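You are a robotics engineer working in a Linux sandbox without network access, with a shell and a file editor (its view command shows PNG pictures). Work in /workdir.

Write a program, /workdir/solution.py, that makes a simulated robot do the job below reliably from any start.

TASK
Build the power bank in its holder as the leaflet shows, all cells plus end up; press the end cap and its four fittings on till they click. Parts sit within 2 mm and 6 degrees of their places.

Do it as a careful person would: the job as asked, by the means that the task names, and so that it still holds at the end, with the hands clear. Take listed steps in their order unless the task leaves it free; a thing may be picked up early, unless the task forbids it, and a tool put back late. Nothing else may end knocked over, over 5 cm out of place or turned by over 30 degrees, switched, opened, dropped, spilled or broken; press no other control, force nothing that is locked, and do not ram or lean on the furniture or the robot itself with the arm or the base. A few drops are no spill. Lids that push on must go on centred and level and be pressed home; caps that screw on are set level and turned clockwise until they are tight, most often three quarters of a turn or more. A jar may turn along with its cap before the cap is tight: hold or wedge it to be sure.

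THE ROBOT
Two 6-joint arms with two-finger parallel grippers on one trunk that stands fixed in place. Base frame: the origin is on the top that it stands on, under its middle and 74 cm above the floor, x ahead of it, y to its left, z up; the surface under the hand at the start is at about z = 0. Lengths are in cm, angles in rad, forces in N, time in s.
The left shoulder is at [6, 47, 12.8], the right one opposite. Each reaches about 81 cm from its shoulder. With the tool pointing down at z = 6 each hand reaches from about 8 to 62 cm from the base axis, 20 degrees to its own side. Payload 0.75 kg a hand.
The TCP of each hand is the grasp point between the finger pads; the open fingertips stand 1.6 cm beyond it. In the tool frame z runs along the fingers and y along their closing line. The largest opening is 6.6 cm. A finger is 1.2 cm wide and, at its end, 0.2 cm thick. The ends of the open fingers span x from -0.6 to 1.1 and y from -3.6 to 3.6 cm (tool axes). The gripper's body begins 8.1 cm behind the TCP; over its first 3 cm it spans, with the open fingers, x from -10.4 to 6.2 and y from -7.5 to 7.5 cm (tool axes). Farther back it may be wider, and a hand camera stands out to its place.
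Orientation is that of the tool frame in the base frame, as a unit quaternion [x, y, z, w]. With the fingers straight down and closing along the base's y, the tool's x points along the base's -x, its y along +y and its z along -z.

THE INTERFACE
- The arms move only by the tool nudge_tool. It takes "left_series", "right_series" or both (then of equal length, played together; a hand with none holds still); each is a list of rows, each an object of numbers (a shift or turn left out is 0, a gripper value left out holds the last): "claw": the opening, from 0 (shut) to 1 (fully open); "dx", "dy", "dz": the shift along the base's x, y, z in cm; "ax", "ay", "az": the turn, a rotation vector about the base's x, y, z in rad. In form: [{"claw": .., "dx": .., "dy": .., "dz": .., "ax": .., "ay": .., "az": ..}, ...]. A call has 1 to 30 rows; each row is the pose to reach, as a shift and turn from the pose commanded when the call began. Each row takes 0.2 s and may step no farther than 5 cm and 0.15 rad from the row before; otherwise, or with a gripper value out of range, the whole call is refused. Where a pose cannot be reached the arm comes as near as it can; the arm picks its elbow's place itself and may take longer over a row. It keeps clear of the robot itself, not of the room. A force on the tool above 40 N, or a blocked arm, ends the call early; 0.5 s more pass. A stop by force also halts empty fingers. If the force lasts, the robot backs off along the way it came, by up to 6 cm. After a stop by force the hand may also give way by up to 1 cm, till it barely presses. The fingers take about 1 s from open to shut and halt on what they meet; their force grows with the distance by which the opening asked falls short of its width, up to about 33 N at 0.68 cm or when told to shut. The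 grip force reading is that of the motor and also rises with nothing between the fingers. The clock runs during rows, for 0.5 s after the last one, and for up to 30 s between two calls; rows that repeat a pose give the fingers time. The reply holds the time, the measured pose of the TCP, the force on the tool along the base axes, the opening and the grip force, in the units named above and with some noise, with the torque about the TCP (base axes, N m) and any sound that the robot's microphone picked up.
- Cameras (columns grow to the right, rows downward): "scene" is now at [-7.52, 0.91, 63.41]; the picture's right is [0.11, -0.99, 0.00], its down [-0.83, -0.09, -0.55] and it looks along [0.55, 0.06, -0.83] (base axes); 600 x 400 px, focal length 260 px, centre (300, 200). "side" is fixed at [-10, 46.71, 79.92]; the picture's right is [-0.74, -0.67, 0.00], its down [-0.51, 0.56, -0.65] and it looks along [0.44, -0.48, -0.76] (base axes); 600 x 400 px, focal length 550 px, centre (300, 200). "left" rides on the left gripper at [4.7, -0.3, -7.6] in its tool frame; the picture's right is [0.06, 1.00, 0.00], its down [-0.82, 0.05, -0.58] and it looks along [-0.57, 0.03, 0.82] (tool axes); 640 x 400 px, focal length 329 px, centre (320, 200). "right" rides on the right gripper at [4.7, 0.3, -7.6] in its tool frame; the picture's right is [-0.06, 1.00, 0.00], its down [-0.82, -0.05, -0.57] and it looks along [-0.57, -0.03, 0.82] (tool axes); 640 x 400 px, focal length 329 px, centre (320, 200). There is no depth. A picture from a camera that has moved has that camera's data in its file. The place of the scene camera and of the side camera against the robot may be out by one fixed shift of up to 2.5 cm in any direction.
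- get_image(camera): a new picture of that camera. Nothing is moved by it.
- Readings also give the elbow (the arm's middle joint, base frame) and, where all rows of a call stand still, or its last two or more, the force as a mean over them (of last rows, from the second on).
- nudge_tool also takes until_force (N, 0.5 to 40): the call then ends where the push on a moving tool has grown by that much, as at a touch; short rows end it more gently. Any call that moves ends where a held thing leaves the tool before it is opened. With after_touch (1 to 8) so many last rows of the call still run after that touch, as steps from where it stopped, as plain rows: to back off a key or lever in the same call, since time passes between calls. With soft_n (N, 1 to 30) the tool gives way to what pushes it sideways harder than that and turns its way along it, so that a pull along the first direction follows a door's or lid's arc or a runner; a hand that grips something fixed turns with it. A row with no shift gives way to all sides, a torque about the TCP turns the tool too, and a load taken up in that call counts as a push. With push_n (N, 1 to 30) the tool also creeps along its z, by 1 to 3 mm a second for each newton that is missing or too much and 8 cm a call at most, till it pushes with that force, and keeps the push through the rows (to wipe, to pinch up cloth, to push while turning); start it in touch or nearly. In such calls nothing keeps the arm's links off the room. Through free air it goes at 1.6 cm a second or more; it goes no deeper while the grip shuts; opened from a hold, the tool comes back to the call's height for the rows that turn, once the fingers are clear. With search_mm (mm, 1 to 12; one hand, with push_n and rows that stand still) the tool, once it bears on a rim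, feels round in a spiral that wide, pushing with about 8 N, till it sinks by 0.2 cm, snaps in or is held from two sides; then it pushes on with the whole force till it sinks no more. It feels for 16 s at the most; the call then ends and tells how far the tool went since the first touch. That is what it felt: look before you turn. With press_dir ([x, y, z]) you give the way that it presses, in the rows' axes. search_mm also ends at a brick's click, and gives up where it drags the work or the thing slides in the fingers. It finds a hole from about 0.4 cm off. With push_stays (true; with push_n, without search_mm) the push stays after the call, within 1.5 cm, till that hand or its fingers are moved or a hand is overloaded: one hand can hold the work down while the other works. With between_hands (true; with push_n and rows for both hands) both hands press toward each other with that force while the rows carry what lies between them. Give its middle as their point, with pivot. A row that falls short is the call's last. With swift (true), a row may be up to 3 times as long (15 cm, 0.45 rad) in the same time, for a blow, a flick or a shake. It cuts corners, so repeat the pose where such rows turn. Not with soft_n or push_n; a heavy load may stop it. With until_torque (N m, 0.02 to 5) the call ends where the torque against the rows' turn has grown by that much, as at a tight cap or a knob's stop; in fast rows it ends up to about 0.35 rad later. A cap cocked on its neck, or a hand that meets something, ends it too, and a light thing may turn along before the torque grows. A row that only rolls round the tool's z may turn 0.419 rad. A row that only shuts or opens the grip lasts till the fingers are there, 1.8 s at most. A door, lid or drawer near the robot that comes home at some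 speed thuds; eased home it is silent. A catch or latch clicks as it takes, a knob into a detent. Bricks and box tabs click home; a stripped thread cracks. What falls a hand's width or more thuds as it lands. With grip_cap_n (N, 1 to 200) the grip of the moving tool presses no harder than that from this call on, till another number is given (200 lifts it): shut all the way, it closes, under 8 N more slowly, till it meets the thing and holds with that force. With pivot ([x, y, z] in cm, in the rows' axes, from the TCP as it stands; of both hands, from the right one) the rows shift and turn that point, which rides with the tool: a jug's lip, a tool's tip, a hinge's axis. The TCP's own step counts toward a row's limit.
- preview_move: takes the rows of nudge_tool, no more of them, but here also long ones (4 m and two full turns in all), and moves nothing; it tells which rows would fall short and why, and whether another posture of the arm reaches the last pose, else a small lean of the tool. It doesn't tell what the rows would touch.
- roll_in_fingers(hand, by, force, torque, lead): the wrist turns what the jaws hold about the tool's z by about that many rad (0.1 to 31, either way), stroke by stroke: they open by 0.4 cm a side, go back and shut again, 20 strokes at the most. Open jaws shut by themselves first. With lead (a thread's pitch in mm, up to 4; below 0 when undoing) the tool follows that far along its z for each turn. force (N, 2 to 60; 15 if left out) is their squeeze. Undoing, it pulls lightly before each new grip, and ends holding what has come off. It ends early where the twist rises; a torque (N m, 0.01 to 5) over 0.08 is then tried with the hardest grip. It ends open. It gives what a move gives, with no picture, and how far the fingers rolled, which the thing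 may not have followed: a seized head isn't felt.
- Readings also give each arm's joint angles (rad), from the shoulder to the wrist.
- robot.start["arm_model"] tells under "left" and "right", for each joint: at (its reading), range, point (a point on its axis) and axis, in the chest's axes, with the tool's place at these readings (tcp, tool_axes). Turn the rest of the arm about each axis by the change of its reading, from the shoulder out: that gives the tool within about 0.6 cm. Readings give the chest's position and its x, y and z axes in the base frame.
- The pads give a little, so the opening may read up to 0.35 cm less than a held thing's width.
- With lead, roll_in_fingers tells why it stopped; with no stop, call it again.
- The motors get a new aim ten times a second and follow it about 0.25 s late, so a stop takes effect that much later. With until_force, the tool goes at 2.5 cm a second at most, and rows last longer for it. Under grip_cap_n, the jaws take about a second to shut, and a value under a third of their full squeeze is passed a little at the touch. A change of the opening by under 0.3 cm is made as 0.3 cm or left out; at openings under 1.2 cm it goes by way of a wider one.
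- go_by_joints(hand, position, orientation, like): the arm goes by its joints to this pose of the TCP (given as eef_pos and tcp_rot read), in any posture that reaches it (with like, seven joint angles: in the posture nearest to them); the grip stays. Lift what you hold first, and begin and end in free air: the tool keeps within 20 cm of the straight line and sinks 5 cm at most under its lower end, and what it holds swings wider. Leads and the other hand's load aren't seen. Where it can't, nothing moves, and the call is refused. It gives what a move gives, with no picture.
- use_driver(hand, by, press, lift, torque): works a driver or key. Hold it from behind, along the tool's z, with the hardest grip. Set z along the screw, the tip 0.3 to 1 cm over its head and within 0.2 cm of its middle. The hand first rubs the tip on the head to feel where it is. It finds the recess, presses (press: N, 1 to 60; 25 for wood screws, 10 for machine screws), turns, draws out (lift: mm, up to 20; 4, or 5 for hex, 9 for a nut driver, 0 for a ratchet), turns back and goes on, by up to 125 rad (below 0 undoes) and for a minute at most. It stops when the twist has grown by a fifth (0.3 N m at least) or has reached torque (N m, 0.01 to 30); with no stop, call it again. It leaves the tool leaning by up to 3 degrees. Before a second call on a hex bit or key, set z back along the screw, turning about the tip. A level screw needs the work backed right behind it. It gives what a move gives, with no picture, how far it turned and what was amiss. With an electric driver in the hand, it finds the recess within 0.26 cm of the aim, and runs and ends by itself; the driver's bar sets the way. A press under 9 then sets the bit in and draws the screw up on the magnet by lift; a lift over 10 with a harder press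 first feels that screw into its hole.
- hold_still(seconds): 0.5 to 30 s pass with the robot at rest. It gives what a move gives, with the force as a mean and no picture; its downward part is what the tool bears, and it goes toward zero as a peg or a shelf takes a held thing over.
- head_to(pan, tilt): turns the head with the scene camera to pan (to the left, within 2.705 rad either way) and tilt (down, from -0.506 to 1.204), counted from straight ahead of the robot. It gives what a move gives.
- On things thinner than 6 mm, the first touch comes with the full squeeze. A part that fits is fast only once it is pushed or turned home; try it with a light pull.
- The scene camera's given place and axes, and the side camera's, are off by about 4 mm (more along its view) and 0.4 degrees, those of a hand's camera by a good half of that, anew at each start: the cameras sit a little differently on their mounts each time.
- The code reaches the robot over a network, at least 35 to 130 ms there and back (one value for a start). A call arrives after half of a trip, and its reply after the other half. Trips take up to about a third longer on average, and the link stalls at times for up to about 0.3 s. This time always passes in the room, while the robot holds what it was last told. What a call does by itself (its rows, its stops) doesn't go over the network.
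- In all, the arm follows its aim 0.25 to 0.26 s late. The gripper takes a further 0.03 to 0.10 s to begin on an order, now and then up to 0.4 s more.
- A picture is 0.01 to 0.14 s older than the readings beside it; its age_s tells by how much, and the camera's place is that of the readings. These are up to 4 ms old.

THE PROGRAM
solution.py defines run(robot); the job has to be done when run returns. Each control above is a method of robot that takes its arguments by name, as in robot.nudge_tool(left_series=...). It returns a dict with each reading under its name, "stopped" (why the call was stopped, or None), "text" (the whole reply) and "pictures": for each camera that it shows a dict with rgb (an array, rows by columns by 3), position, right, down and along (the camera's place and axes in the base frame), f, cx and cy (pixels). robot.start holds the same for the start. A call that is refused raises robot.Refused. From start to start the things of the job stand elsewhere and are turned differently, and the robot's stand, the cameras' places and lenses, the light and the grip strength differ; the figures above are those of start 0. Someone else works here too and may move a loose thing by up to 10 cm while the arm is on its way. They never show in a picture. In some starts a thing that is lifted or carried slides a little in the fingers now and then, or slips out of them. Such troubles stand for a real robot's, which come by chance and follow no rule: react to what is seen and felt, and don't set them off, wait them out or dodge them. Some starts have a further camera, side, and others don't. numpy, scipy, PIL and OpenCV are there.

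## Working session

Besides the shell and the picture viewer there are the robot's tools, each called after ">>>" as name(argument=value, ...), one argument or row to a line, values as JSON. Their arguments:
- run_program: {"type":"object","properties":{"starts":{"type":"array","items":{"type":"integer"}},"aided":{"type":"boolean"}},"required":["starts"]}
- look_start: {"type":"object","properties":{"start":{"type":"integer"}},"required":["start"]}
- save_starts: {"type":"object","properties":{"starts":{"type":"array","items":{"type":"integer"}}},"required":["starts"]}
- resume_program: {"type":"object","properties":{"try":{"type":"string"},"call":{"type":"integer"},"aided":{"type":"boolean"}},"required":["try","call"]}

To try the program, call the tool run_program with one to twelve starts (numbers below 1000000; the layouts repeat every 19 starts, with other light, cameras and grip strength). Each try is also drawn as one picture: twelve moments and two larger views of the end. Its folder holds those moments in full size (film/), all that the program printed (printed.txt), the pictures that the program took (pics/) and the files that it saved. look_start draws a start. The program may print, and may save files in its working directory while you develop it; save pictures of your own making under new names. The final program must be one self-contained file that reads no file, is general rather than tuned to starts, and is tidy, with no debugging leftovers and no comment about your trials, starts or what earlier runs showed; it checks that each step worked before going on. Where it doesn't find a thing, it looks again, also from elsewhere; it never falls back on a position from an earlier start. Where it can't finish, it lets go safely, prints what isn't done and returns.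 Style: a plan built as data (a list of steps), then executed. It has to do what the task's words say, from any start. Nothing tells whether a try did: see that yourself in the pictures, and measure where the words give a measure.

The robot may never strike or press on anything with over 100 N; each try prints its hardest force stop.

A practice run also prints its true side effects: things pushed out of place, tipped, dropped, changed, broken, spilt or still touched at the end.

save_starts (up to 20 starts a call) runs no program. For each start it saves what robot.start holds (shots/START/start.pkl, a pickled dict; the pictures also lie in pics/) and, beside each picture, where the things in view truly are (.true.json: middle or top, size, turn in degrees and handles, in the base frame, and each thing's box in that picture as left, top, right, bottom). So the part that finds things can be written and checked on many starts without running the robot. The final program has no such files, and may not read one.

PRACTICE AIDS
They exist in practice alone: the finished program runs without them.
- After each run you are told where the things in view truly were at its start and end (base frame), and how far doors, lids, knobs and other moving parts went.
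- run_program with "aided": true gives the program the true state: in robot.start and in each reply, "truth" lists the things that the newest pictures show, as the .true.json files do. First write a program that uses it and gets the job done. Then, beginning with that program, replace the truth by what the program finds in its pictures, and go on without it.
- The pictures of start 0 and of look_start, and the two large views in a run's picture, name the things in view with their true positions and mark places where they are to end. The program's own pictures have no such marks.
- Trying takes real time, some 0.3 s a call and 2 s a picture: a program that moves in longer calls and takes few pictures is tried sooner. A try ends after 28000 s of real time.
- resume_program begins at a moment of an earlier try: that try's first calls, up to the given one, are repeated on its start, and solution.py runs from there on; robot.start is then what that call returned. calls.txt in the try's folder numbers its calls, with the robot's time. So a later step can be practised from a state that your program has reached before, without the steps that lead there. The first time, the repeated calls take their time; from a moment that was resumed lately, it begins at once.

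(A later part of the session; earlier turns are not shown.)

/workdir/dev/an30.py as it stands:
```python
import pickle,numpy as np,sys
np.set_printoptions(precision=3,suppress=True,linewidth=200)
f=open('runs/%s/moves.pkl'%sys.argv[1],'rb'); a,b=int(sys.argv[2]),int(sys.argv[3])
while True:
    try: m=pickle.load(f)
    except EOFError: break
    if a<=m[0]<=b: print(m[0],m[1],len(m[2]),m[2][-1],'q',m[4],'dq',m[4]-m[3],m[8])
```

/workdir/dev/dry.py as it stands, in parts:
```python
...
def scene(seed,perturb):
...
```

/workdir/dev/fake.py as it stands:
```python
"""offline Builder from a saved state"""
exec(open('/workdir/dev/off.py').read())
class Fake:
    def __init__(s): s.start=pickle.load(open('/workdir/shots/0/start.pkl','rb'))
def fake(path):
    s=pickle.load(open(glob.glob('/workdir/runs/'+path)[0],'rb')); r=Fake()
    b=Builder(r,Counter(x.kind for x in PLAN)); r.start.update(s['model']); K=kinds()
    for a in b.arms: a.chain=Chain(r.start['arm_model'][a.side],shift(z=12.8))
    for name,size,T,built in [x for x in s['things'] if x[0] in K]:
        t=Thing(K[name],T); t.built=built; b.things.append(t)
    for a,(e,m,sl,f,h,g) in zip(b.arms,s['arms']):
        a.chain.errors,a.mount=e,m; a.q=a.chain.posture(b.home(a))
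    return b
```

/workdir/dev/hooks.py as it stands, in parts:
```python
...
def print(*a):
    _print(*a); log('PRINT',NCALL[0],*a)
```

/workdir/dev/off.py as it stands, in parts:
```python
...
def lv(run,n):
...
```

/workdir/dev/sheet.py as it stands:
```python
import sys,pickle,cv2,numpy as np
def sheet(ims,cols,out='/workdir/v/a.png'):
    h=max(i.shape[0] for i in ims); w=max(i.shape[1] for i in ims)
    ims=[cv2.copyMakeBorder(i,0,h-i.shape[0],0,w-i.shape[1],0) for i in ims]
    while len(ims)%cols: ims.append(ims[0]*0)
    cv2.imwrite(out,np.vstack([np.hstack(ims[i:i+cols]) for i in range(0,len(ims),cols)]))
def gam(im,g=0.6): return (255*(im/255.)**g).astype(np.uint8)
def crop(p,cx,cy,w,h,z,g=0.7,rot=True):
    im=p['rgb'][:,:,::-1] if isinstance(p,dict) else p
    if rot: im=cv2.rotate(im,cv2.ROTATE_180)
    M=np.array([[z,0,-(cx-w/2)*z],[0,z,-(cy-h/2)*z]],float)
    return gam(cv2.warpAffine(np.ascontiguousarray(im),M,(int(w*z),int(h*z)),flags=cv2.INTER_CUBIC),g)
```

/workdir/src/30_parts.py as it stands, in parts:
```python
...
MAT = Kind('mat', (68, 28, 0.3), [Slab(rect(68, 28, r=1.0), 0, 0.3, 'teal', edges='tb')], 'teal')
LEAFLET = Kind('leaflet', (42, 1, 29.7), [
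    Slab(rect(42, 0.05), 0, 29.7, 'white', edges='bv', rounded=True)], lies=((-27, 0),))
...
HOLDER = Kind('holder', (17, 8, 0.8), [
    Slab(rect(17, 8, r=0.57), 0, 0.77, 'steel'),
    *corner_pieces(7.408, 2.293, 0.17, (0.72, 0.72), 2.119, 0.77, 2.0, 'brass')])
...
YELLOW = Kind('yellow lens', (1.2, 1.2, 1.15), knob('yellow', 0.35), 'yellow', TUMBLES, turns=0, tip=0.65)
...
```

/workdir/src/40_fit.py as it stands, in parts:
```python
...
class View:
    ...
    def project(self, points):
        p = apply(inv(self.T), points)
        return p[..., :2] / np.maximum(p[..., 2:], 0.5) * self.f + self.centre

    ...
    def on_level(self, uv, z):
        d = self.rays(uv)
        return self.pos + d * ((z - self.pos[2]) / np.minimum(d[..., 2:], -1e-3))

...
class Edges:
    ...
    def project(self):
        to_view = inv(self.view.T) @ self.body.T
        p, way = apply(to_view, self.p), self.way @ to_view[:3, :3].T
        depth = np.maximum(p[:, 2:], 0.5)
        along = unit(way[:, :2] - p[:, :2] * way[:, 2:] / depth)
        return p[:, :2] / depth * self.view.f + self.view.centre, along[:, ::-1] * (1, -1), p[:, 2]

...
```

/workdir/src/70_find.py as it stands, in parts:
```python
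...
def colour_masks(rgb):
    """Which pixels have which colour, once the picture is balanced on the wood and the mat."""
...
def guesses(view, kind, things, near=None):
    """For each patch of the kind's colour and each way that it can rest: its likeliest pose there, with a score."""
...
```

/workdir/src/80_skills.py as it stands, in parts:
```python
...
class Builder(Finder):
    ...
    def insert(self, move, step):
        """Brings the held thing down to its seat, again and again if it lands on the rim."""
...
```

```bash
cd /workdir && grep -v "creep\|locate\|stops so far" runs/029_start103/log.txt | cut -c1-170 | awk '/STEP 14/,0' | head -70
```

```text
STEP 14 port cover 875 time 1172 cpu 104
 PICK 875 port cover left [15.19 -6.49  0.52] tilt 0 gap 1.4 tool z [ 0.  0. -1.]
  jaws [0.2 0.  0.2] mm [ 0.1 -0.1  0. ] deg w 0.84
  grip 892 True agree 1.00 moved [-0.2  0.  -0.2] mm [-0.  -0.4  0. ] deg w 0.84
  tips in part [0.5 0.5]
  grip 894 True agree 0.53 moved [-0. -0.  0.] mm [ 0.  0. -0.] deg w 0.84
  grip 896 True agree 1.00 moved [ 0.  0. -0.] mm [-0. -0.  0.] deg w 0.84
  grip 899 True agree 0.85 moved [-0. -0. -0.] mm [0. 0. 0.] deg w 0.84
  SINK 917 from [-0.   0.6  7.8] mm [0.2 0.1 0.2] deg rests 0.04 owed 0.38 now [ 0.8 -0.8  0.4] mm [-0.4 -0.1  0.2] deg
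   call 923 {} {'stopped': 'stopped in row 1 (left hand): the force on the tool passed its limit at 40 N (the readings are from after the stop); the commanded pose is now
  PRESS 5 steps, clicked False [-1.3  0.5  0.5] mm [-0.1 -0.5  0. ] deg
  jaws [-0.5  0.2  1.1] mm [ 0.2 -0.1 -0.2] deg w 1.8
RESULT port cover False [-0.3 -0.4  2. ] mm [-0.2  0.9 -0. ] deg
PRINT 930 the port cover does not sit right; trying again
 PICK 930 port cover left [20.85 -7.35  0.53] tilt 0 gap 1.4 tool z [ 0.  0. -1.]
  jaws [-0.5  0.8  1.8] mm [ 0.5  0.1 -0. ] deg w 0.86
  grip 951 True agree 1.00 moved [0.1 0.1 0.1] mm [-0.   0.1  0.1] deg w 0.86
  tips in part [0.78 0.78]
  grip 953 True agree 0.59 moved [-0. -0. -0.] mm [ 0.   0.1 -0. ] deg w 0.86
  grip 955 True agree 1.00 moved [0. 0. 0.] mm [-0.  -0.1  0. ] deg w 0.86
  grip 958 True agree 0.77 moved [-0.  0.  0.] mm [-0.   0.1  0. ] deg w 0.86
  SINK 993 from [ 0.2 -0.7 12.2] mm [-0.9 -0.3 -0.1] deg rests 1.20 owed 0.38 now [ 0.3 -0.5 12. ] mm [-1.4 -0.6  0.1] deg
  grip 997 True agree 0.80 moved [ 0.  -0.1 -0. ] mm [ 0.  -0.1 -0. ] deg w 0.86
  grip 999 True agree 1.00 moved [0. 0. 0.] mm [-0. -0.  0.] deg w 0.86
  grip 1002 True agree 0.80 moved [-0. -0. -0.] mm [ 0.  0. -0.] deg w 0.86
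  SINK 1037 from [-0.1  0.1 12.1] mm [-0.8 -0.3  0.2] deg rests 1.19 owed 0.38 now [ 0.1 -0.2 11.9] mm [-1.3 -0.5  0.2] deg
  grip 1041 True agree 0.90 moved [ 0. -0.  0.] mm [-0. -0.  0.] deg w 0.84
  grip 1043 True agree 1.00 moved [-0.  0. -0.] mm [-0. -0. -0.] deg w 0.84
  grip 1046 True agree 1.00 moved [-0. -0. -0.] mm [ 0.   0.1 -0. ] deg w 0.84
  SINK 1081 from [ 0.2 -0.1 12.1] mm [-1.1 -0.5  0.3] deg rests 1.19 owed 0.38 now [ 0.3 -0.4 11.9] mm [-1.6 -0.7  0.3] deg
  grip 1085 True agree 0.84 moved [ 0. -0.  0.] mm [-0.  -0.1  0. ] deg w 0.84
  grip 1087 True agree 1.00 moved [ 0.   0.1 -0. ] mm [-0.  0.  0.] deg w 0.84
  grip 1090 True agree 0.95 moved [-0.  -0.1  0. ] mm [ 0.   0.1 -0. ] deg w 0.84
  SINK 1125 from [ 1.5 -0.  11.9] mm [-0.9 -0.9  0. ] deg rests 1.19 owed 0.40 now [ 1.1 -0.1 11.9] mm [-1.4 -1.3  0. ] deg
  grip 1129 True agree 0.90 moved [ 0. -0.  0.] mm [-0.  -0.1  0. ] deg w 0.84
  grip 1131 True agree 1.00 moved [ 0.4 -0.   0.5] mm [ 0.   1.1 -0. ] deg w 0.84
  grip 1134 True agree 0.96 moved [-0. -0.  0.] mm [ 0.   0.2 -0. ] deg w 0.84
  SINK 1169 from [ 0.7 -0.  12.7] mm [-1.2 -0.9  0.4] deg rests 1.25 owed 0.38 now [ 0.9 -0.3 12.5] mm [-1.6 -1.2  0.5] deg
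  grip 1173 True agree 0.87 moved [ 0. -0. -0.] mm [ 0.  -0.2 -0. ] deg w 0.84
  grip 1175 True agree 1.00 moved [ 0.   0.1 -0. ] mm [-0.  -0.1  0. ] deg w 0.84
  grip 1178 True agree 0.89 moved [-0.  -0.1 -0. ] mm [ 0.   0.3 -0. ] deg w 0.84
  SINK 1213 from [ 0.5 -0.  12.9] mm [-1.7 -0.5  0.6] deg rests 1.28 owed 0.39 now [ 0.8 -0.2 12.8] mm [-1.7 -0.8  0.7] deg
  grip 1217 True agree 0.81 moved [ 0. -0.  0.] mm [-0.  -0.2  0. ] deg w 0.84
  grip 1219 True agree 1.00 moved [-0.   0.1 -0. ] mm [-0. -0.  0.] deg w 0.84
  grip 1222 True agree 0.98 moved [-0.  -0.1 -0. ] mm [ 0.  0. -0.] deg w 0.84
  SINK 1257 from [ 0.2 -0.2 13. ] mm [-0.8 -0.8  0.1] deg rests 1.28 owed 0.38 now [ 0.4 -0.3 12.8] mm [-1.4 -1.3  0.1] deg
  grip 1261 True agree 0.86 moved [0. 0. 0.] mm [-0. -0.  0.] deg w 0.84
  grip 1263 True agree 1.00 moved [-0.   0.1 -0. ] mm [-0.  0.  0.] deg w 0.84
  grip 1266 True agree 0.92 moved [-0.  -0.1  0. ] mm [ 0.   0.2 -0. ] deg w 0.84
  SINK 1301 from [ 0.8  0.3 12.8] mm [-1.3 -0.3  0.4] deg rests 1.27 owed 0.39 now [ 0.7 -0.1 12.7] mm [-1.9 -0.7  0.6] deg
  grip 1305 True agree 0.78 moved [0. 0. 0.] mm [-0.  -0.2  0. ] deg w 0.84
  grip 1307 True agree 1.00 moved [-0.   0.1 -0. ] mm [-0.  0.  0.] deg w 0.84
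  grip 1310 True agree 1.00 moved [-0.  -0.1  0. ] mm [ 0.   0.2 -0. ] deg w 0.84
  SINK 1345 from [ 0.1 -0.3 12.9] mm [-1.4 -0.3 -0. ] deg rests 1.28 owed 0.39 now [ 0.5 -0.5 12.8] mm [-1.7 -0.6 -0. ] deg
  grip 1349 True agree 0.78 moved [ 0. -0. -0.] mm [ 0.  -0.3  0. ] deg w 0.84
  grip 1351 True agree 1.00 moved [-0.   0.1 -0. ] mm [-0.  0.  0.] deg w 0.84
  grip 1354 True agree 1.00 moved [-0.  -0.1  0. ] mm [ 0.   0.1 -0. ] deg w 0.84
  SINK 1389 from [ 0.7 -0.1 12.9] mm [-1.2 -0.9 -0.2] deg rests 1.28 owed 0.39 now [ 0.6 -0.6 12.8] mm [-1.7 -1.1 -0.2] deg
  grip 1393 True agree 0.87 moved [0. 0. 0.] mm [-0.  -0.1  0. ] deg w 0.84
  grip 1395 True agree 1.00 moved [ 0.  0. -0.] mm [-0.  -0.1  0. ] deg w 0.84
  grip 1398 True agree 0.90 moved [-0.1 -0.1 -0.1] mm [ 0. -0. -0.] deg w 0.84
  SINK 1433 from [ 0.5  0.9 13.1] mm [ 0.1 -0.2  0. ] deg rests 1.25 owed 0.33 now [ 1.4 -0.1 12.5] mm [-0.4 -0.5  0.1] deg
  grip 1437 True agree 0.84 moved [-0.3  0.   1.1] mm [-0.  -1.1  0. ] deg w 0.84
  grip 1439 True agree 1.00 moved [ 0.  0. -0.] mm [-0.  0.  0.] deg w 0.84
  grip 1442 True agree 0.88 moved [ 0.3 -0.1 -1. ] mm [ 0.   1.3 -0. ] deg w 0.84
  SINK 1477 from [ 0.2 -0.1 12.9] mm [-1.5 -0.5  0.4] deg rests 1.29 owed 0.39 now [ 0.5 -0.5 12.9] mm [-1.9 -0.7  0.4] deg
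  grip 1481 True agree 0.77 moved [-0.3  0.   1. ] mm [-0.  -1.3  0. ] deg w 0.84
  grip 1483 True agree 1.00 moved [ 0.   0.  -0.1] mm [-0.   0.1 -0. ] deg w 0.84
  grip 1486 True agree 0.90 moved [ 0.2 -0.1 -0.9] mm [ 0.   1.3 -0. ] deg w 0.84
  SINK 1521 from [ 1.2 -0.  12.8] mm [-0.9 -0.8 -0.2] deg rests 1.27 owed 0.39 now [ 0.9 -0.1 12.7] mm [-1.5 -1.2 -0.2] deg
```

```bash
cd /workdir && grep -v "creep\|locate\|stops so far" runs/029_start99/log.txt | cut -c1-170 | head -120; python3 dev/an30.py 029_start99 320 328
```

```text
OVERVIEW 4
  FOUND mat [23.75 -1.24  0.45] z 0.30 tilt 0 yaw -90 ['0.69']
  FOUND leaflet [48.55 -5.31 13.54] z 0.31 tilt 27 yaw -91 ['0.73']
  FOUND holder [18.7  -1.73  0.7 ] z 0.30 tilt 0 yaw -90 ['0.88']
  FOUND rack [17.78 15.55  1.05] z 0.30 tilt 0 yaw -90 ['0.86']
CALIBRATED [19.46 -1.67  0.3 ] head [ 2.9  2.5 10.3] mm [ 0.  -0.1 -0.5] deg [array([ 0.04,  0.03,  0.04,  1.6 ,  1.37, -0.34]), array([ 1.15,  0.04,  0.44, -4.65, -1.65,
SAVED cal.pkl call 43
STEP 0 cell 43 time 108 cpu 12
OVERVIEW 45
EXAMINE [ 38.04 -12.59   1.  ] right [47, 49]
  FOUND sleeve [ 31.79 -17.08   3.82] z 0.27 tilt 0 yaw -92 ['0.95', '0.84']
EXAMINE [ 28.74 -15.7    1.  ] right [51, 53]
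  FOUND end cap [ 26.67 -21.73   1.64] z 1.14 tilt 0 yaw -90 ['0.96', '0.99']
EXAMINE [29.18  1.96  1.  ] left [56, 58]
  FOUND board [29.02  7.22  1.38] z 0.98 tilt 0 yaw -89 ['0.94', '0.97']
EXAMINE [34.61  6.89  1.  ] left [60, 62]
  FOUND gauge [35.    7.15  1.31] z 1.01 tilt 0 yaw -90 ['0.86', '0.96']
EXAMINE [25.07 12.67  1.  ] left [64, 66]
  FOUND cell [21.3  15.8   3.85] z 0.60 tilt 0 yaw -6 ['0.88', '1.00']
  FOUND cell [21.26 11.61  3.87] z 0.62 tilt 0 yaw -6 ['0.98', '0.98']
EXAMINE [22.29  9.75  1.  ] left [68, 70]
EXAMINE [18.26  9.92  1.  ] left [72, 74]
EXAMINE [14.26 10.06  1.  ] left [76, 78]
  FOUND cell [8.81 8.09 3.25] z -0.00 tilt 0 yaw -6 ['0.78', '0.92']
EXAMINE [14.52 14.07  1.  ] left [80, 82]
EXAMINE [14.77 18.09  1.  ] left [84, 86]
  FOUND cell [16.2  26.32  3.55] z 0.30 tilt 0 yaw -6 ['1.00', '0.00']
EXAMINE [16.13 21.89  1.  ] left [88, 90]
EXAMINE [20.25 22.36  1.  ] left [92, 94]
EXAMINE [23.63 20.22  1.  ] left [96, 98]
EXAMINE [34.76 22.34  1.  ] left [100, 102]
  FOUND spacer [28.39 33.02  0.97] z 0.29 tilt 0 yaw -5 ['0.99', '1.00']
  FOUND contact strip [35.13 23.15  1.16] z 1.02 tilt 0 yaw -93 ['0.67', '1.00']
EXAMINE [11.64  0.23  1.  ] left [104, 106]
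  FOUND cell [7.96 4.29 3.24] z -0.01 tilt 0 yaw -6 ['0.98', '0.99']
  FOUND red button [11.27  0.14  0.88] z 0.31 tilt 0 yaw -6 ['0.94', '1.00']
EXAMINE [  6.  -14.2   1. ] right [110, 112]
  FOUND port cover [  6.48 -14.76   0.52] z -0.00 tilt 0 yaw -45 ['0.33', '1.00']
EXAMINE [ 10.4  -21.54   1.  ] right [114, 116]
  FOUND port cover [ 11.06 -21.88   0.83] z 0.30 tilt 0 yaw -42 ['0.49', '1.00']
EXAMINE [  2.81 -23.29   1.  ] right [119, 121]
EXAMINE [ 5.51 11.75  1.  ] left [124, 126]
  FOUND cell [ 5.26 10.76  3.23] z -0.02 tilt 0 yaw -6 ['0.95', '0.98']
EXAMINE [-3.89  3.39  1.  ] left [128, 130]
EXAMINE [-3.95 -3.02  1.  ] right [135, 137]
EXAMINE [11.53 30.91  1.  ] left [141, 144]
EXAMINE [37.85 31.05  1.  ] left [146, 148]
EXAMINE [ 24.7  -25.03   1.  ] right [151, 153]
EXAMINE [ 37.2  -35.08   1.  ] right [155, 157]
EXAMINE [ 24.77 -17.94   1.  ] right [159, 161]
EXAMINE [ 19.17 -15.37   1.  ] right [163, 165]
EXAMINE [ 14.6  -21.52   1.  ] right [167, 169]
EXAMINE [ 14.87 -15.85   1.  ] right [171, 173]
EXAMINE [ 19.82 -21.62   1.  ] right [175, 177]
EXAMINE [ 20. -34.   1.] right [179, 181]
EXAMINE [ 29. -34.   1.] right [183, 185]
EXAMINE [ 47. -34.   1.] right [187, 189]
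EXAMINE [ 56. -34.   1.] right [191, 193]
EXAMINE [ 29. -25.   1.] right [195, 197]
EXAMINE [ 38. -25.   1.] right [199, 201]
EXAMINE [ 47. -25.   1.] right [203, 205]
EXAMINE [ 56. -25.   1.] right [207, 209]
EXAMINE [  2. -16.   1.] right [211, 213]
EXAMINE [ 47. -16.   1.] right [215, 217]
EXAMINE [ 56. -16.   1.] right [219, 221]
EXAMINE [ 2. -7.  1.] right [223, 225]
EXAMINE [11. -7.  1.] right [227, 229]
EXAMINE [20. -7.  1.] right [231, 233]
EXAMINE [29. -7.  1.] right [235, 237]
EXAMINE [38. -7.  1.] right [239, 241]
EXAMINE [47. -7.  1.] right [243, 245]
EXAMINE [56. -7.  1.] right [247, 249]
EXAMINE [2. 2. 1.] left [253, 255]
EXAMINE [20.  2.  1.] left [257, 259]
EXAMINE [38.  2.  1.] left [261, 263]
EXAMINE [47.  2.  1.] left [265, 267]
EXAMINE [56.  2.  1.] left [269, 271]
EXAMINE [29. 11.  1.] left [273, 275]
EXAMINE [38. 11.  1.] left [277, 279]
EXAMINE [47. 11.  1.] left [281, 283]
EXAMINE [56. 11.  1.] left [285, 287]
EXAMINE [ 2. 20.  1.] left [289, 291]
EXAMINE [11. 20.  1.] left [293, 295]
EXAMINE [29. 20.  1.] left [297, 299]
EXAMINE [47. 20.  1.] left [301, 303]
EXAMINE [56. 20.  1.] left [305, 307]
EXAMINE [ 2. 29.  1.] left [309, 312]
EXAMINE [20. 29.  1.] left [314, 316]
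EXAMINE [29. 29.  1.] left [318, 320]
EXAMINE [47. 29.  1.] left [322, 324]
   call 327 {} {'stopped': 'stopped in row 8 (left hand): the force on the tool passed its limit at 40 N (the readings are from after the stop); the commanded pose is now
PRINT 327 the left arm was stopped: stopped in row 8 (left hand): the force on the tool passed its limit at 40 N (the readings are from after the stop); the commanded pos
OVERVIEW 329
EXAMINE [  2.99 -23.14   1.  ] right [331, 334]
  FOUND yellow lens [  3.28 -23.27   0.83] z 0.26 tilt 1 yaw -6 ['0.28', '0.99']
SEARCHED time 577 cpu 82
SAVED f334.pkl call 334
 PICK 334 cell left [21.29 15.77  3.85] tilt 0 gap 1.4 tool z [ 0.07 -0.16 -0.98]
  POLES [337, 339, 342] tilt 0 [[6.89, 10.33, 11.61], [None, None, None]]
  jaws [-0.2  0.2  0. ] mm [ 0.1  0.1 -0. ] deg w 1.69
  grip 350 True agree 0.94 moved [-0.1  0.1 -0.1] mm [-0.5  0.1  0.1] deg w 1.69
  tips in part [4.56 4.74]
  grip 352 True agree 0.94 moved [ 0.1 -0.   0.1] mm [ 0.2  0.5 -0. ] deg w 1.69
  grip 354 True agree 0.96 moved [-0.  0. -0.] mm [-0.2  0.1  0. ] deg w 1.69
  grip 357 True agree 0.94 moved [-0.  0. -0.] mm [ 0.  -0.3  0. ] deg w 1.69
  SINK 382 from [ 0.4 -0.2 22.5] mm [-0.4 -0.3  0.2] deg rests -0.10 owed 0.49 now [ 0.2 -1.2 -1. ] mm [-2.1 -0.7  0.4] deg
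  jaws [0.1 0.1 0.1] mm [-0.  0. -0.] deg w 2.59
RESULT cell True [-0.5  0.4 -0.2] mm [ 0.5  0.2 -0. ] deg
SAVED s0.pkl call 389
STEP 1 cell 389 time 631 cpu 86
 PICK 389 cell left [21.27 11.64  3.87] tilt 0 gap 1.4 tool z [-0.02 -0.17 -0.98]
  POLES [391, 393, 396] tilt 0 [[9.14, 7.49, 10.99], [None, None, None]]
  jaws [-0.1  0.  -0. ] mm [ 0. -0.  0.] deg w 1.69
  grip 404 True agree 0.87 moved [0.2 0.1 0.2] mm [-0.3  0.1  0.1] deg w 1.69
  tips in part [4.66 4.84]
  grip 406 True agree 0.90 moved [0.1 0.  0.1] mm [ 0.1  0.1 -0. ] deg w 1.69
  grip 408 True agree 0.98 moved [-0.  0.  0.] mm [-0.2  0.4  0. ] deg w 1.69
  grip 411 True agree 0.99 moved [-0. -0. -0.] mm [ 0.1 -0.2 -0. ] deg w 1.69
  SINK 441 from [-0.3  0.3 23. ] mm [-0.5  0.2  0.6] deg rests -0.08 owed 0.43 now [ 0.4 -1.5 -0.8] mm [-1.1  0.1  0.9] deg
  jaws [0.1 0.  0.1] mm [ 0.  -0.2  0. ] deg w 2.59
321 left 8 [10.28   6.559 -0.673  0.005 -0.007  0.236] q [ 0.374 -0.027  1.979 -0.035  1.165 -0.034] dq [-0.347  0.186 -0.172 -0.007 -0.022 -0.107] False
323 left 7 [ 7.409 -6.812  1.129 -0.002  0.02   0.008] q [ 0.445  0.271  1.539 -0.026  1.321  0.035] dq [ 0.071  0.298 -0.441  0.009  0.155  0.069] False
325 left 6 [ 0.793  6.184 -0.171 -0.004 -0.041  0.065] q [ 0.313  0.24   1.634 -0.035  1.251 -0.029] dq [-0.131 -0.031  0.096 -0.008 -0.069 -0.064] False
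327 left 8 [ 8.083 -6.412  0.513 -0.     0.027  0.008] q [ 0.379  0.559  1.07  -0.027  1.512  0.066] dq [ 0.065  0.319 -0.564  0.007  0.261  0.095] True
328 left 14 [-29.248  14.172  10.755   0.003  -0.023   0.324] q [ 0.272 -0.568  2.018 -0.045  1.665  0.258] dq [-0.107 -1.127  0.949 -0.018  0.154  0.192] False
```

```bash
cd /workdir && grep "call 327" runs/029_start99/log.txt; grep -n "^32[4-9]\|^ *32[4-9]" runs/029_start99/calls.txt | cut -c1-300; cat dev/ov.py | head -30; python3 dev/ov.py 029_start99 z.6 c2 45 119 121 324 326 329
```

```text
   call 327 {} {'stopped': 'stopped in row 8 (left hand): the force on the tool passed its limit at 40 N (the readings are from after the stop); the commanded pose is now the measured one', 'stopped in row 8 (left hand)': 'the force on the tool passed its limit at 40 N (the readings are from after the stop); the commanded pose is now the measured one'} F [4.3, -3.6, 6.7]
324:324 577.4 s get_image
325:325 579.6 s nudge_tool
326:326 579.7 s get_image
327:327 581.9 s nudge_tool
328:328 585.4 s nudge_tool
329:329 585.5 s get_image
"""ov.py run n1[:cx,cy,w,h] n2 ... -> v/a.png : crops of overlays (coordinates in the 1280x800 overlay)"""
import sys,cv2
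sys.path.insert(0,'/workdir/dev')
from sheet import sheet
import glob
run=glob.glob('/workdir/runs/%s*'%sys.argv[1])[0]; ims=[]; box=(640,400,1280,800); z=1; cols=2
for a in sys.argv[2:]:
    if a[0]=='z': z=float(a[1:]); continue
    if a[0]=='c': cols=int(a[1:]); continue
    if a[0]=='@': box=tuple(map(int,a[1:].split(','))); continue
    raw=a[0]=='r'; n=int(a.lstrip('r'))
    im=cv2.imread('%s/%s%04d.jpg'%(run,'r' if raw else 'o',n)); cx,cy,w,h=box
    im=im[max(cy-h//2,0):cy+h//2,max(cx-w//2,0):cx+w//2]; im=cv2.resize(im,None,fx=z,fy=z,interpolation=cv2.INTER_AREA if z<1 else cv2.INTER_CUBIC)
    cv2.putText(im,str(n),(4,16),0,.5,(0,255,255),1); ims.append(im)
sheet(ims,min(cols,len(ims)))[ WARN:0@0.012] global loadsave.cpp:275 findDecoder imread_('/workdir/runs/029_start99/o0045.jpg'): can't open/read file: check file path/integrity
Traceback (most recent call last):
  File "/workdir/dev/ov.py", line 13, in <module>
    im=im[max(cy-h//2,0):cy+h//2,max(cx-w//2,0):cx+w//2]; im=cv2.resize(im,None,fx=z,fy=z,interpolation=cv2.INTER_AREA if z<1 else cv2.INTER_CUBIC)
       ~~^^^^^^^^^^^^^^^^^^^^^^^^^^^^^^^^^^^^^^^^^^^^^^^
TypeError: 'NoneType' object is not subscriptable
```

View /workdir/v/a.png

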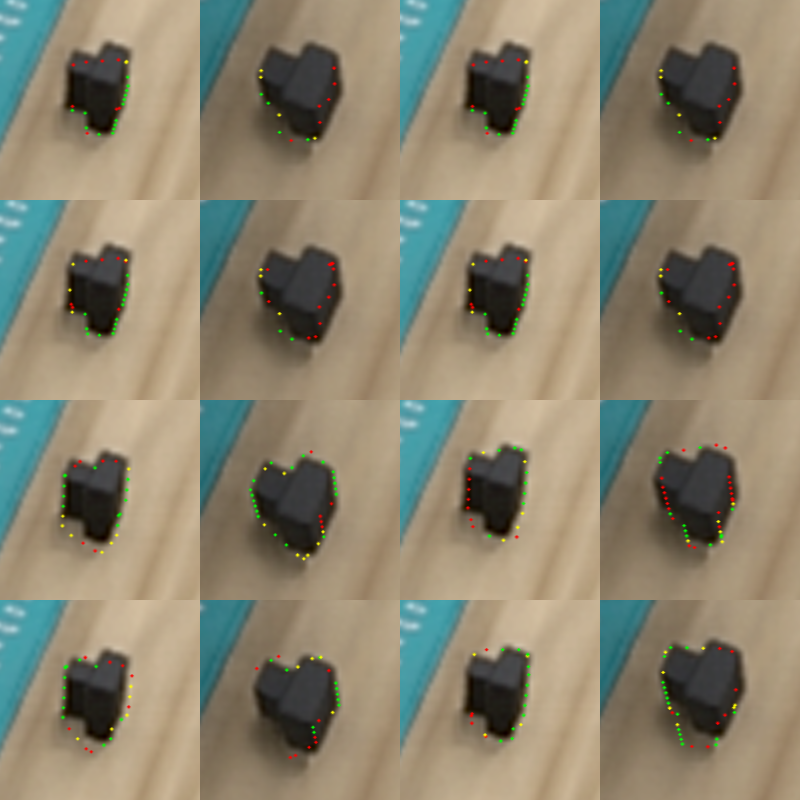

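```bash
cd /workdir && python3 dev/ov.py 029_start99 z.5 c2 119 121 322 324 331 334 && ls runs/029_start99 | grep -i "v032[0-9]" && ls runs/029_start99/film | head -30
```

```text
v0320.pkl
v0322.pkl
v0324.pkl
v0326.pkl
v0329.pkl
00_0s.png
01_50s.png
02_108s.png
03_156s.png
04_251s.png
05_394s.png
06_586s.png
07_760s.png
08_938s.png
09_1096s.png
10_1349s.png
11_1638s.png
```

View /workdir/v/a.png

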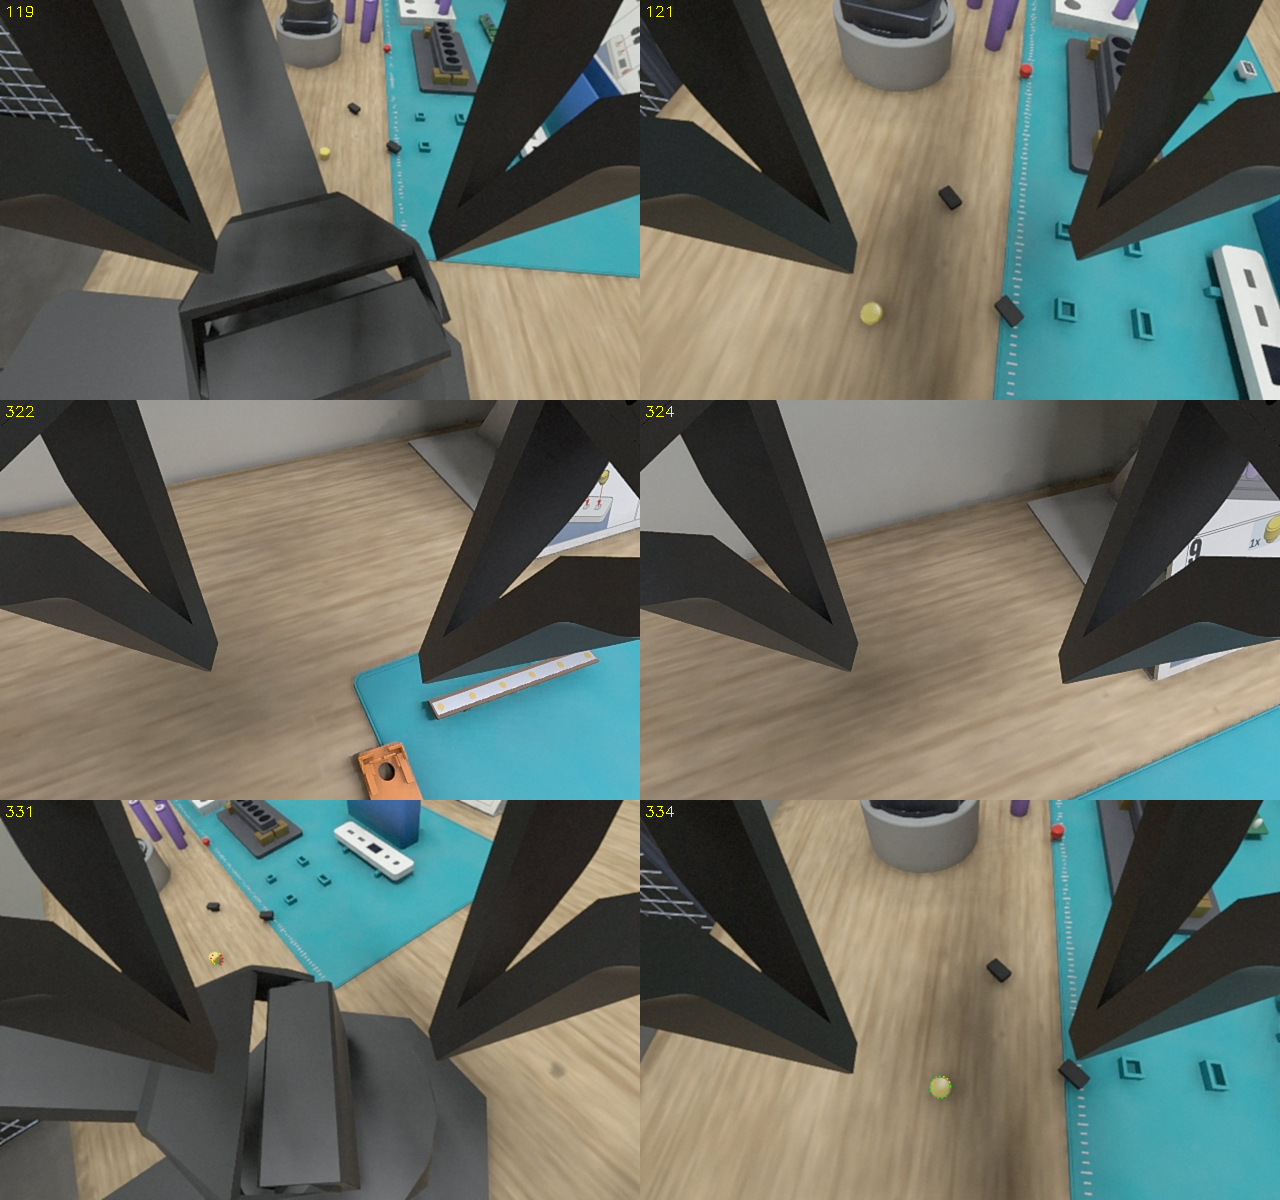

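```bash
cd /workdir && cat dev/off.py dev/an35.py | head -80; ls runs | tail -30
```

```text
"""offline helpers: exec the src files, load stored views"""
import glob,pickle,sys
sys.path.insert(0,'/workdir/dev')
for _f in sorted(glob.glob('/workdir/src/*.py')): exec(compile(open(_f).read(),_f,'exec'))
from sheet import sheet,crop
np.set_printoptions(precision=2,suppress=True,linewidth=200)
def kinds(): return {k.name:k for k in globals().values() if isinstance(k,Kind)}
def lv(run,n):
    d=pickle.load(open(glob.glob('/workdir/runs/%s*/v%04d.pkl'%(run,n))[0],'rb'))
    rgb=cv2.imdecode(d['png'],1); v=View(dict(rgb=rgb,f=d['f'],cx=rgb.shape[1]/2,cy=rgb.shape[0]/2,right=EX,down=EY,along=EZ,position=(0,0,0)),d['T'])
    if d['side']!='scene': v.hand=Fingers(v,d['mount'],d['width'])
    K=kinds(); th=[]
    for name,size,T,built in d['things']:
        t=Thing(K.get(name) or Kind(name,size,[]),T); t.built=built; th.append(t)
    v.things=th; v.held=None if d['held'] is None else th[d['held']]; v.tool=d['tool']; v.n=n; v.d=d
    return v
def numbers(run): return sorted(int(f[-8:-4]) for f in glob.glob('/workdir/runs/%s*/v*.pkl'%run))
def v6(g): return '%s mm %s deg'%(np.round(g[:3]*10,1),np.round(g[3:]/DEG,1))
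def overlay(view,edges,z=2,rot=True,g=.7):
    im=(np.clip(view.rgb[:,:,::-1],0,1)**g*255).astype(np.uint8); im=cv2.resize(im,None,fx=z,fy=z,interpolation=cv2.INTER_CUBIC)
    for e in edges:
        if not len(e): continue
        e.measure(2.0); uv=e.project()[0]; err=e.misfit()[0]
        for p,r,s in zip(uv,err,e.sure):
            q=(p+.5)*z-.5
            cv2.circle(im,(int(q[0]*16),int(q[1]*16)),16,(0,255,0) if s>0 and abs(r)<.6 else (0,255,255) if s>0 and abs(r)<1.2 else (0,0,255),-1,cv2.LINE_AA,4)
    return cv2.rotate(im,cv2.ROTATE_180) if rot else im
def around(view,im,point,w,h,z=2,rot=True):
    u,v=(view.project(point)+.5)*z
    if rot: u,v=im.shape[1]-u,im.shape[0]-v
    return cv2.getRectSubPix(im,(w,h),(float(u),float(v)))
"""identify from random pairs of stored views:  run kind x,y,z lastview"""
exec(open('/workdir/dev/fake.py').read())
import time
run=sys.argv[1]; kind=kinds()[sys.argv[2]]; P=np.array(list(map(float,sys.argv[3].split(',')))); vs=[]
for n in numbers(run):
    d=pickle.load(open(glob.glob('/workdir/runs/%s*/v%04d.pkl'%(run,n))[0],'rb'))
    if d['side']=='scene' or n>int(sys.argv[4]) or n<30: continue
    p=apply(inv(d['T']),P)
    if p[2]>3 and p[2]<27 and abs(p[0]/p[2])<.8 and abs(p[1]/p[2])<.5:
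        v=lv(run,n); uv=v.project(P)
        if not v.hand.at(cv2.dilate(v.hand.near,np.ones((41,41),np.uint8)),uv[None])[0] and v.held is None and v.look(uv[None],[t for t in v.things if t.kind.name!='what may stand there'])[0][0]>p[2]-2: vs.append(v)
rng=np.random.default_rng(0); pairs=[(a,b) for a in vs for b in vs if a.n<b.n and a.d['side']==b.d['side'] and unit(a.pos-P)@unit(b.pos-P)<.96]
for k in rng.permutation(len(pairs))[:int(sys.argv[5])]:
    views=list(pairs[k]); b=Builder(Fake(),Counter(x.kind for x in PLAN))
    b.things=[t for t in views[-1].things if t.kind.name!='what may stand there' and np.linalg.norm(t.middle-P)>1.2]
    b.things+=[Thing(kind,t.T) for t in views[0].things if t.kind is kind and not t.built and np.linalg.norm(t.middle-P)>1.2]
    t0=time.time(); ok=b.identify(views,kind,np.r_[P[:2],1]); t=b.things[-1]
    print([v.n for v in views],ok,*((t.middle,'tilt %.0f'%(tilt_of(t.T)/DEG),t.T[:3,2],['%.2f'%Edges(v,t,b.things).agreement() for v in views]) if ok else ()),'%.1fs'%(time.time()-t0))
027_start59
027_start61
027_start62
027_start63
027_start65
027_start67
028_start76
028_start79
028_start81
028_start85
028_start87
028_start88
028_start89
028_start90
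028_start91
028_start92
028_start93
028_start94
029_start100
029_start101
029_start102
029_start103
029_start105
029_start108
029_start114
029_start115
029_start95
029_start96
029_start97
029_start99
```

```bash
cd /workdir && cat > dev/an36.py <<'E'
exec(open('/workdir/dev/off.py').read())
for n,P in ((119,(3.28,-23.27,.83)),(121,(3.28,-23.27,.83)),(331,(3.28,-23.27,.83)),(334,(3.28,-23.27,.83))):
    v=lv('029_start99',n); m=colour_masks(v.rgb)
    uv=v.project(np.array(P)); u,w=np.round(uv).astype(int)
    print(n,uv,'yellow px',m['yellow'][w-20:w+20,u-20:u+20].sum())
    rgb=cv2.GaussianBlur(v.rgb,(0,0),.6); 
    hsv=cv2.cvtColor(rgb.astype(np.float32),cv2.COLOR_RGB2HSV)
    print(np.round(hsv[w-12:w+13:3,u-12:u+13:3,0])); print(hsv[w-12:w+13:3,u-12:u+13:3,1])
    print([round(g[0],2) for g in guesses(v,YELLOW,[t for t in v.things if t.kind.name!='what may stand there'],np.array([2.81,-23.29,1]))])
# wall
v=lv('029_start99',324)
for p in ((0,178),(200,145),(380,110)):
    print(v.on_level(np.array([639-p[0],399-p[1]]),0))
print([(t.kind.name,t.pos) for t in v.things if t.kind in (MAT,LEAFLET,HOLDER)])
E
python3 dev/an36.py; cat src/10_geom.py | sed -n 60,116p
```

```text
119 [310.05 241.91] yellow px 81
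[[37. 36. 37. 36. 37. 36. 36. 37. 49.]
 [37. 36. 37. 37. 37. 38. 37. 37. 41.]
 [38. 36. 37. 36. 37. 37. 37. 36. 35.]
 [37. 37. 38. 36. 35. 38. 38. 36. 33.]
 [36. 37. 37. 35. 38. 43. 45. 42. 36.]
 [38. 38. 37. 37. 43. 49. 50. 45. 37.]
 [37. 38. 36. 37. 47. 52. 52. 50. 39.]
 [37. 37. 37. 36. 43. 49. 50. 47. 38.]
 [36. 37. 37. 36. 37. 39. 39. 38. 35.]]
[[0.37 0.35 0.36 0.38 0.38 0.37 0.38 0.31 0.11]
 [0.37 0.35 0.36 0.39 0.37 0.36 0.38 0.34 0.27]
 [0.36 0.35 0.37 0.39 0.38 0.37 0.38 0.37 0.31]
 [0.37 0.34 0.37 0.4  0.39 0.41 0.45 0.38 0.32]
 [0.36 0.36 0.38 0.41 0.45 0.64 0.65 0.5  0.35]
 [0.37 0.36 0.39 0.41 0.57 0.58 0.59 0.6  0.39]
 [0.37 0.36 0.38 0.42 0.49 0.55 0.56 0.53 0.4 ]
 [0.37 0.35 0.38 0.41 0.46 0.5  0.5  0.45 0.38]
 [0.36 0.36 0.38 0.4  0.38 0.4  0.39 0.36 0.37]]
[0.56, 0.65, 0.66, 0.59, 0.61, 0.65, 0.65, 0.6, 0.71, 0.6, 0.61, 0.71, 0.61, 0.57]
121 [407.13  85.48] yellow px 365
[[33. 36. 35. 38. 39. 40. 37. 36. 36.]
 [36. 37. 40. 47. 49. 49. 46. 41. 36.]
 [36. 40. 50. 52. 51. 51. 51. 49. 39.]
 [37. 46. 52. 52. 51. 51. 51. 51. 45.]
 [40. 48. 51. 51. 51. 51. 51. 51. 46.]
 [40. 47. 50. 51. 51. 52. 52. 52. 45.]
 [38. 46. 49. 51. 51. 51. 52. 50. 41.]
 [37. 43. 49. 50. 51. 51. 50. 44. 35.]
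 [35. 36. 43. 47. 48. 46. 42. 35. 36.]]
[[0.41 0.39 0.38 0.38 0.43 0.45 0.39 0.36 0.37]
 [0.41 0.39 0.46 0.57 0.57 0.58 0.55 0.45 0.38]
 [0.4  0.47 0.56 0.59 0.58 0.6  0.61 0.53 0.45]
 [0.42 0.57 0.57 0.59 0.6  0.6  0.61 0.59 0.5 ]
 [0.47 0.52 0.45 0.53 0.56 0.58 0.59 0.59 0.5 ]
 [0.49 0.47 0.32 0.41 0.5  0.56 0.58 0.57 0.49]
 [0.44 0.47 0.27 0.36 0.47 0.53 0.57 0.55 0.42]
 [0.42 0.49 0.36 0.36 0.47 0.53 0.54 0.49 0.37]
 [0.39 0.39 0.47 0.49 0.5  0.51 0.45 0.39 0.37]]
[0.75, 0.76, 0.76, 0.69, 0.7, 0.7, 0.71, 0.75, 0.75, 0.73, 0.75, 0.74, 0.76, 0.77]
331 [421.76 239.72] yellow px 72
[[37. 36. 36. 36. 35. 38. 37. 35. 36.]
 [37. 36. 37. 37. 37. 37. 37. 36. 36.]
 [38. 36. 37. 38. 38. 37. 37. 36. 36.]
 [37. 37. 37. 38. 43. 43. 42. 37. 36.]
 [37. 37. 36. 40. 46. 50. 50. 44. 36.]
 [37. 36. 37. 41. 50. 52. 53. 47. 37.]
 [37. 36. 37. 38. 48. 52. 49. 39. 36.]
 [37. 37. 38. 37. 38. 41. 39. 37. 38.]
 [37. 37. 37. 37. 37. 37. 36. 37. 37.]]
[[0.33 0.34 0.36 0.35 0.36 0.36 0.39 0.39 0.38]
 [0.37 0.36 0.35 0.37 0.36 0.37 0.38 0.41 0.37]
 [0.38 0.36 0.35 0.36 0.38 0.38 0.36 0.39 0.38]
 [0.38 0.38 0.37 0.52 0.6  0.57 0.47 0.37 0.4 ]
 [0.37 0.39 0.38 0.61 0.71 0.57 0.52 0.43 0.39]
 [0.37 0.38 0.4  0.49 0.54 0.54 0.54 0.45 0.36]
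 [0.34 0.38 0.38 0.41 0.48 0.5  0.47 0.4  0.36]
 [0.34 0.35 0.37 0.4  0.41 0.42 0.39 0.37 0.36]
 [0.38 0.34 0.36 0.37 0.4  0.38 0.37 0.38 0.37]]
[0.51, 0.6, 0.64, 0.57, 0.58, 0.67, 0.67, 0.54, 0.63, 0.58, 0.54, 0.63, 0.56, 0.53]
334 [338.84 111.54] yellow px 254
[[37. 35. 36. 37. 40. 38. 36. 34. 36.]
 [35. 38. 46. 49. 50. 49. 45. 37. 35.]
 [36. 45. 50. 51. 51. 51. 50. 45. 35.]
 [41. 50. 51. 51. 50. 51. 52. 49. 38.]
 [40. 51. 50. 49. 50. 51. 51. 49. 39.]
 [40. 51. 50. 51. 50. 50. 51. 49. 37.]
 [38. 48. 50. 50. 50. 50. 50. 45. 37.]
 [35. 39. 46. 49. 49. 49. 45. 38. 36.]
 [36. 34. 37. 37. 39. 38. 36. 35. 35.]]
[[0.41 0.41 0.4  0.44 0.48 0.44 0.38 0.37 0.39]
 [0.4  0.42 0.6  0.56 0.58 0.56 0.52 0.41 0.37]
 [0.42 0.56 0.57 0.59 0.58 0.59 0.57 0.51 0.38]
 [0.46 0.56 0.56 0.53 0.51 0.52 0.55 0.53 0.41]
 [0.47 0.5  0.46 0.37 0.37 0.45 0.52 0.53 0.43]
 [0.47 0.49 0.37 0.29 0.31 0.41 0.51 0.51 0.4 ]
 [0.42 0.51 0.34 0.27 0.3  0.41 0.51 0.51 0.38]
 [0.39 0.44 0.45 0.3  0.33 0.45 0.51 0.41 0.37]
 [0.4  0.4  0.39 0.42 0.42 0.41 0.38 0.37 0.38]]
[0.57, 0.56, 0.57, 0.54, 0.53, 0.54, 0.58, 0.58, 0.61, 0.59, 0.6, 0.6, 0.58, 0.6]
[64.99 48.83  0.  ]
[63.08 32.86  0.  ]
[61.75 15.72  0.  ]
[('mat', array([24.68, -1.73,  0.3 ])), ('leaflet', array([42.87, -5.75,  0.31])), ('holder', array([19.46, -1.67,  0.3 ]))]


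def spin(axis, angle):
    return pose(rot=turn(np.asarray(axis) * angle))


def flat(x, y, z, yaw=0.0):
    return shift(x, y, z) @ spin(EZ, yaw)


def inv(T):
    return pose(-T[:3, :3].T @ T[:3, 3], T[:3, :3].T)


def apply(T, points):
    return np.asarray(points, float) @ T[:3, :3].T + T[:3, 3]


def step6(v):
    """The pose of a shift and a rotation vector."""
    return pose(v[:3], turn(v[3:]))


def log6(T):
    return np.r_[T[:3, 3], turn_vector(T[:3, :3])]


def tidy(T):
    return step6(log6(T))


def gap6(A, B):
    """Shift and rotation vector, in base axes, that take pose A to pose B."""
    return np.r_[B[:3, 3] - A[:3, 3], turn_vector(B[:3, :3] @ A[:3, :3].T)]


def moved(T, v):
    """Pose T after a shift and a turn about its own origin, both in base axes."""
    return pose(T[:3, 3] + v[:3], turn(v[3:]) @ T[:3, :3])


def raised(T, height):
    return shift(z=height) @ T


def tool_pose(point, heading, lean=0.0):
    """The tool with its camera looking toward `heading`, and its fingers leaning that way by `lean`."""
    return pose(point) @ spin(EZ, heading) @ spin(EY, np.pi - lean)


def yaw_of(T):
    return np.arctan2(T[1, 0], T[0, 0])


def tilt_of(T):
    return np.arccos(np.clip(T[2, 2], -1, 1))
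```

```bash
cd /workdir && ls shots | head -50; python3 - <<'E'
import cv2,glob,sys
sys.path.insert(0,'/workdir/dev')
from sheet import sheet
ims=[]
for s in range(19):
    f=glob.glob('/workdir/shots/%d/pics/*scene.png'%s)
    if f:
        im=cv2.imread(f[0]); im=cv2.resize(im,None,fx=.6,fy=.6,interpolation=cv2.INTER_AREA); cv2.putText(im,str(s),(4,16),0,.6,(0,255,255),2); ims.append(im)
print(len(ims)); sheet(ims,4)
E
```

```text
0
1
10
11
12
13
14
15
16
17
18
2
3
4
5
6
7
8
9
19
```

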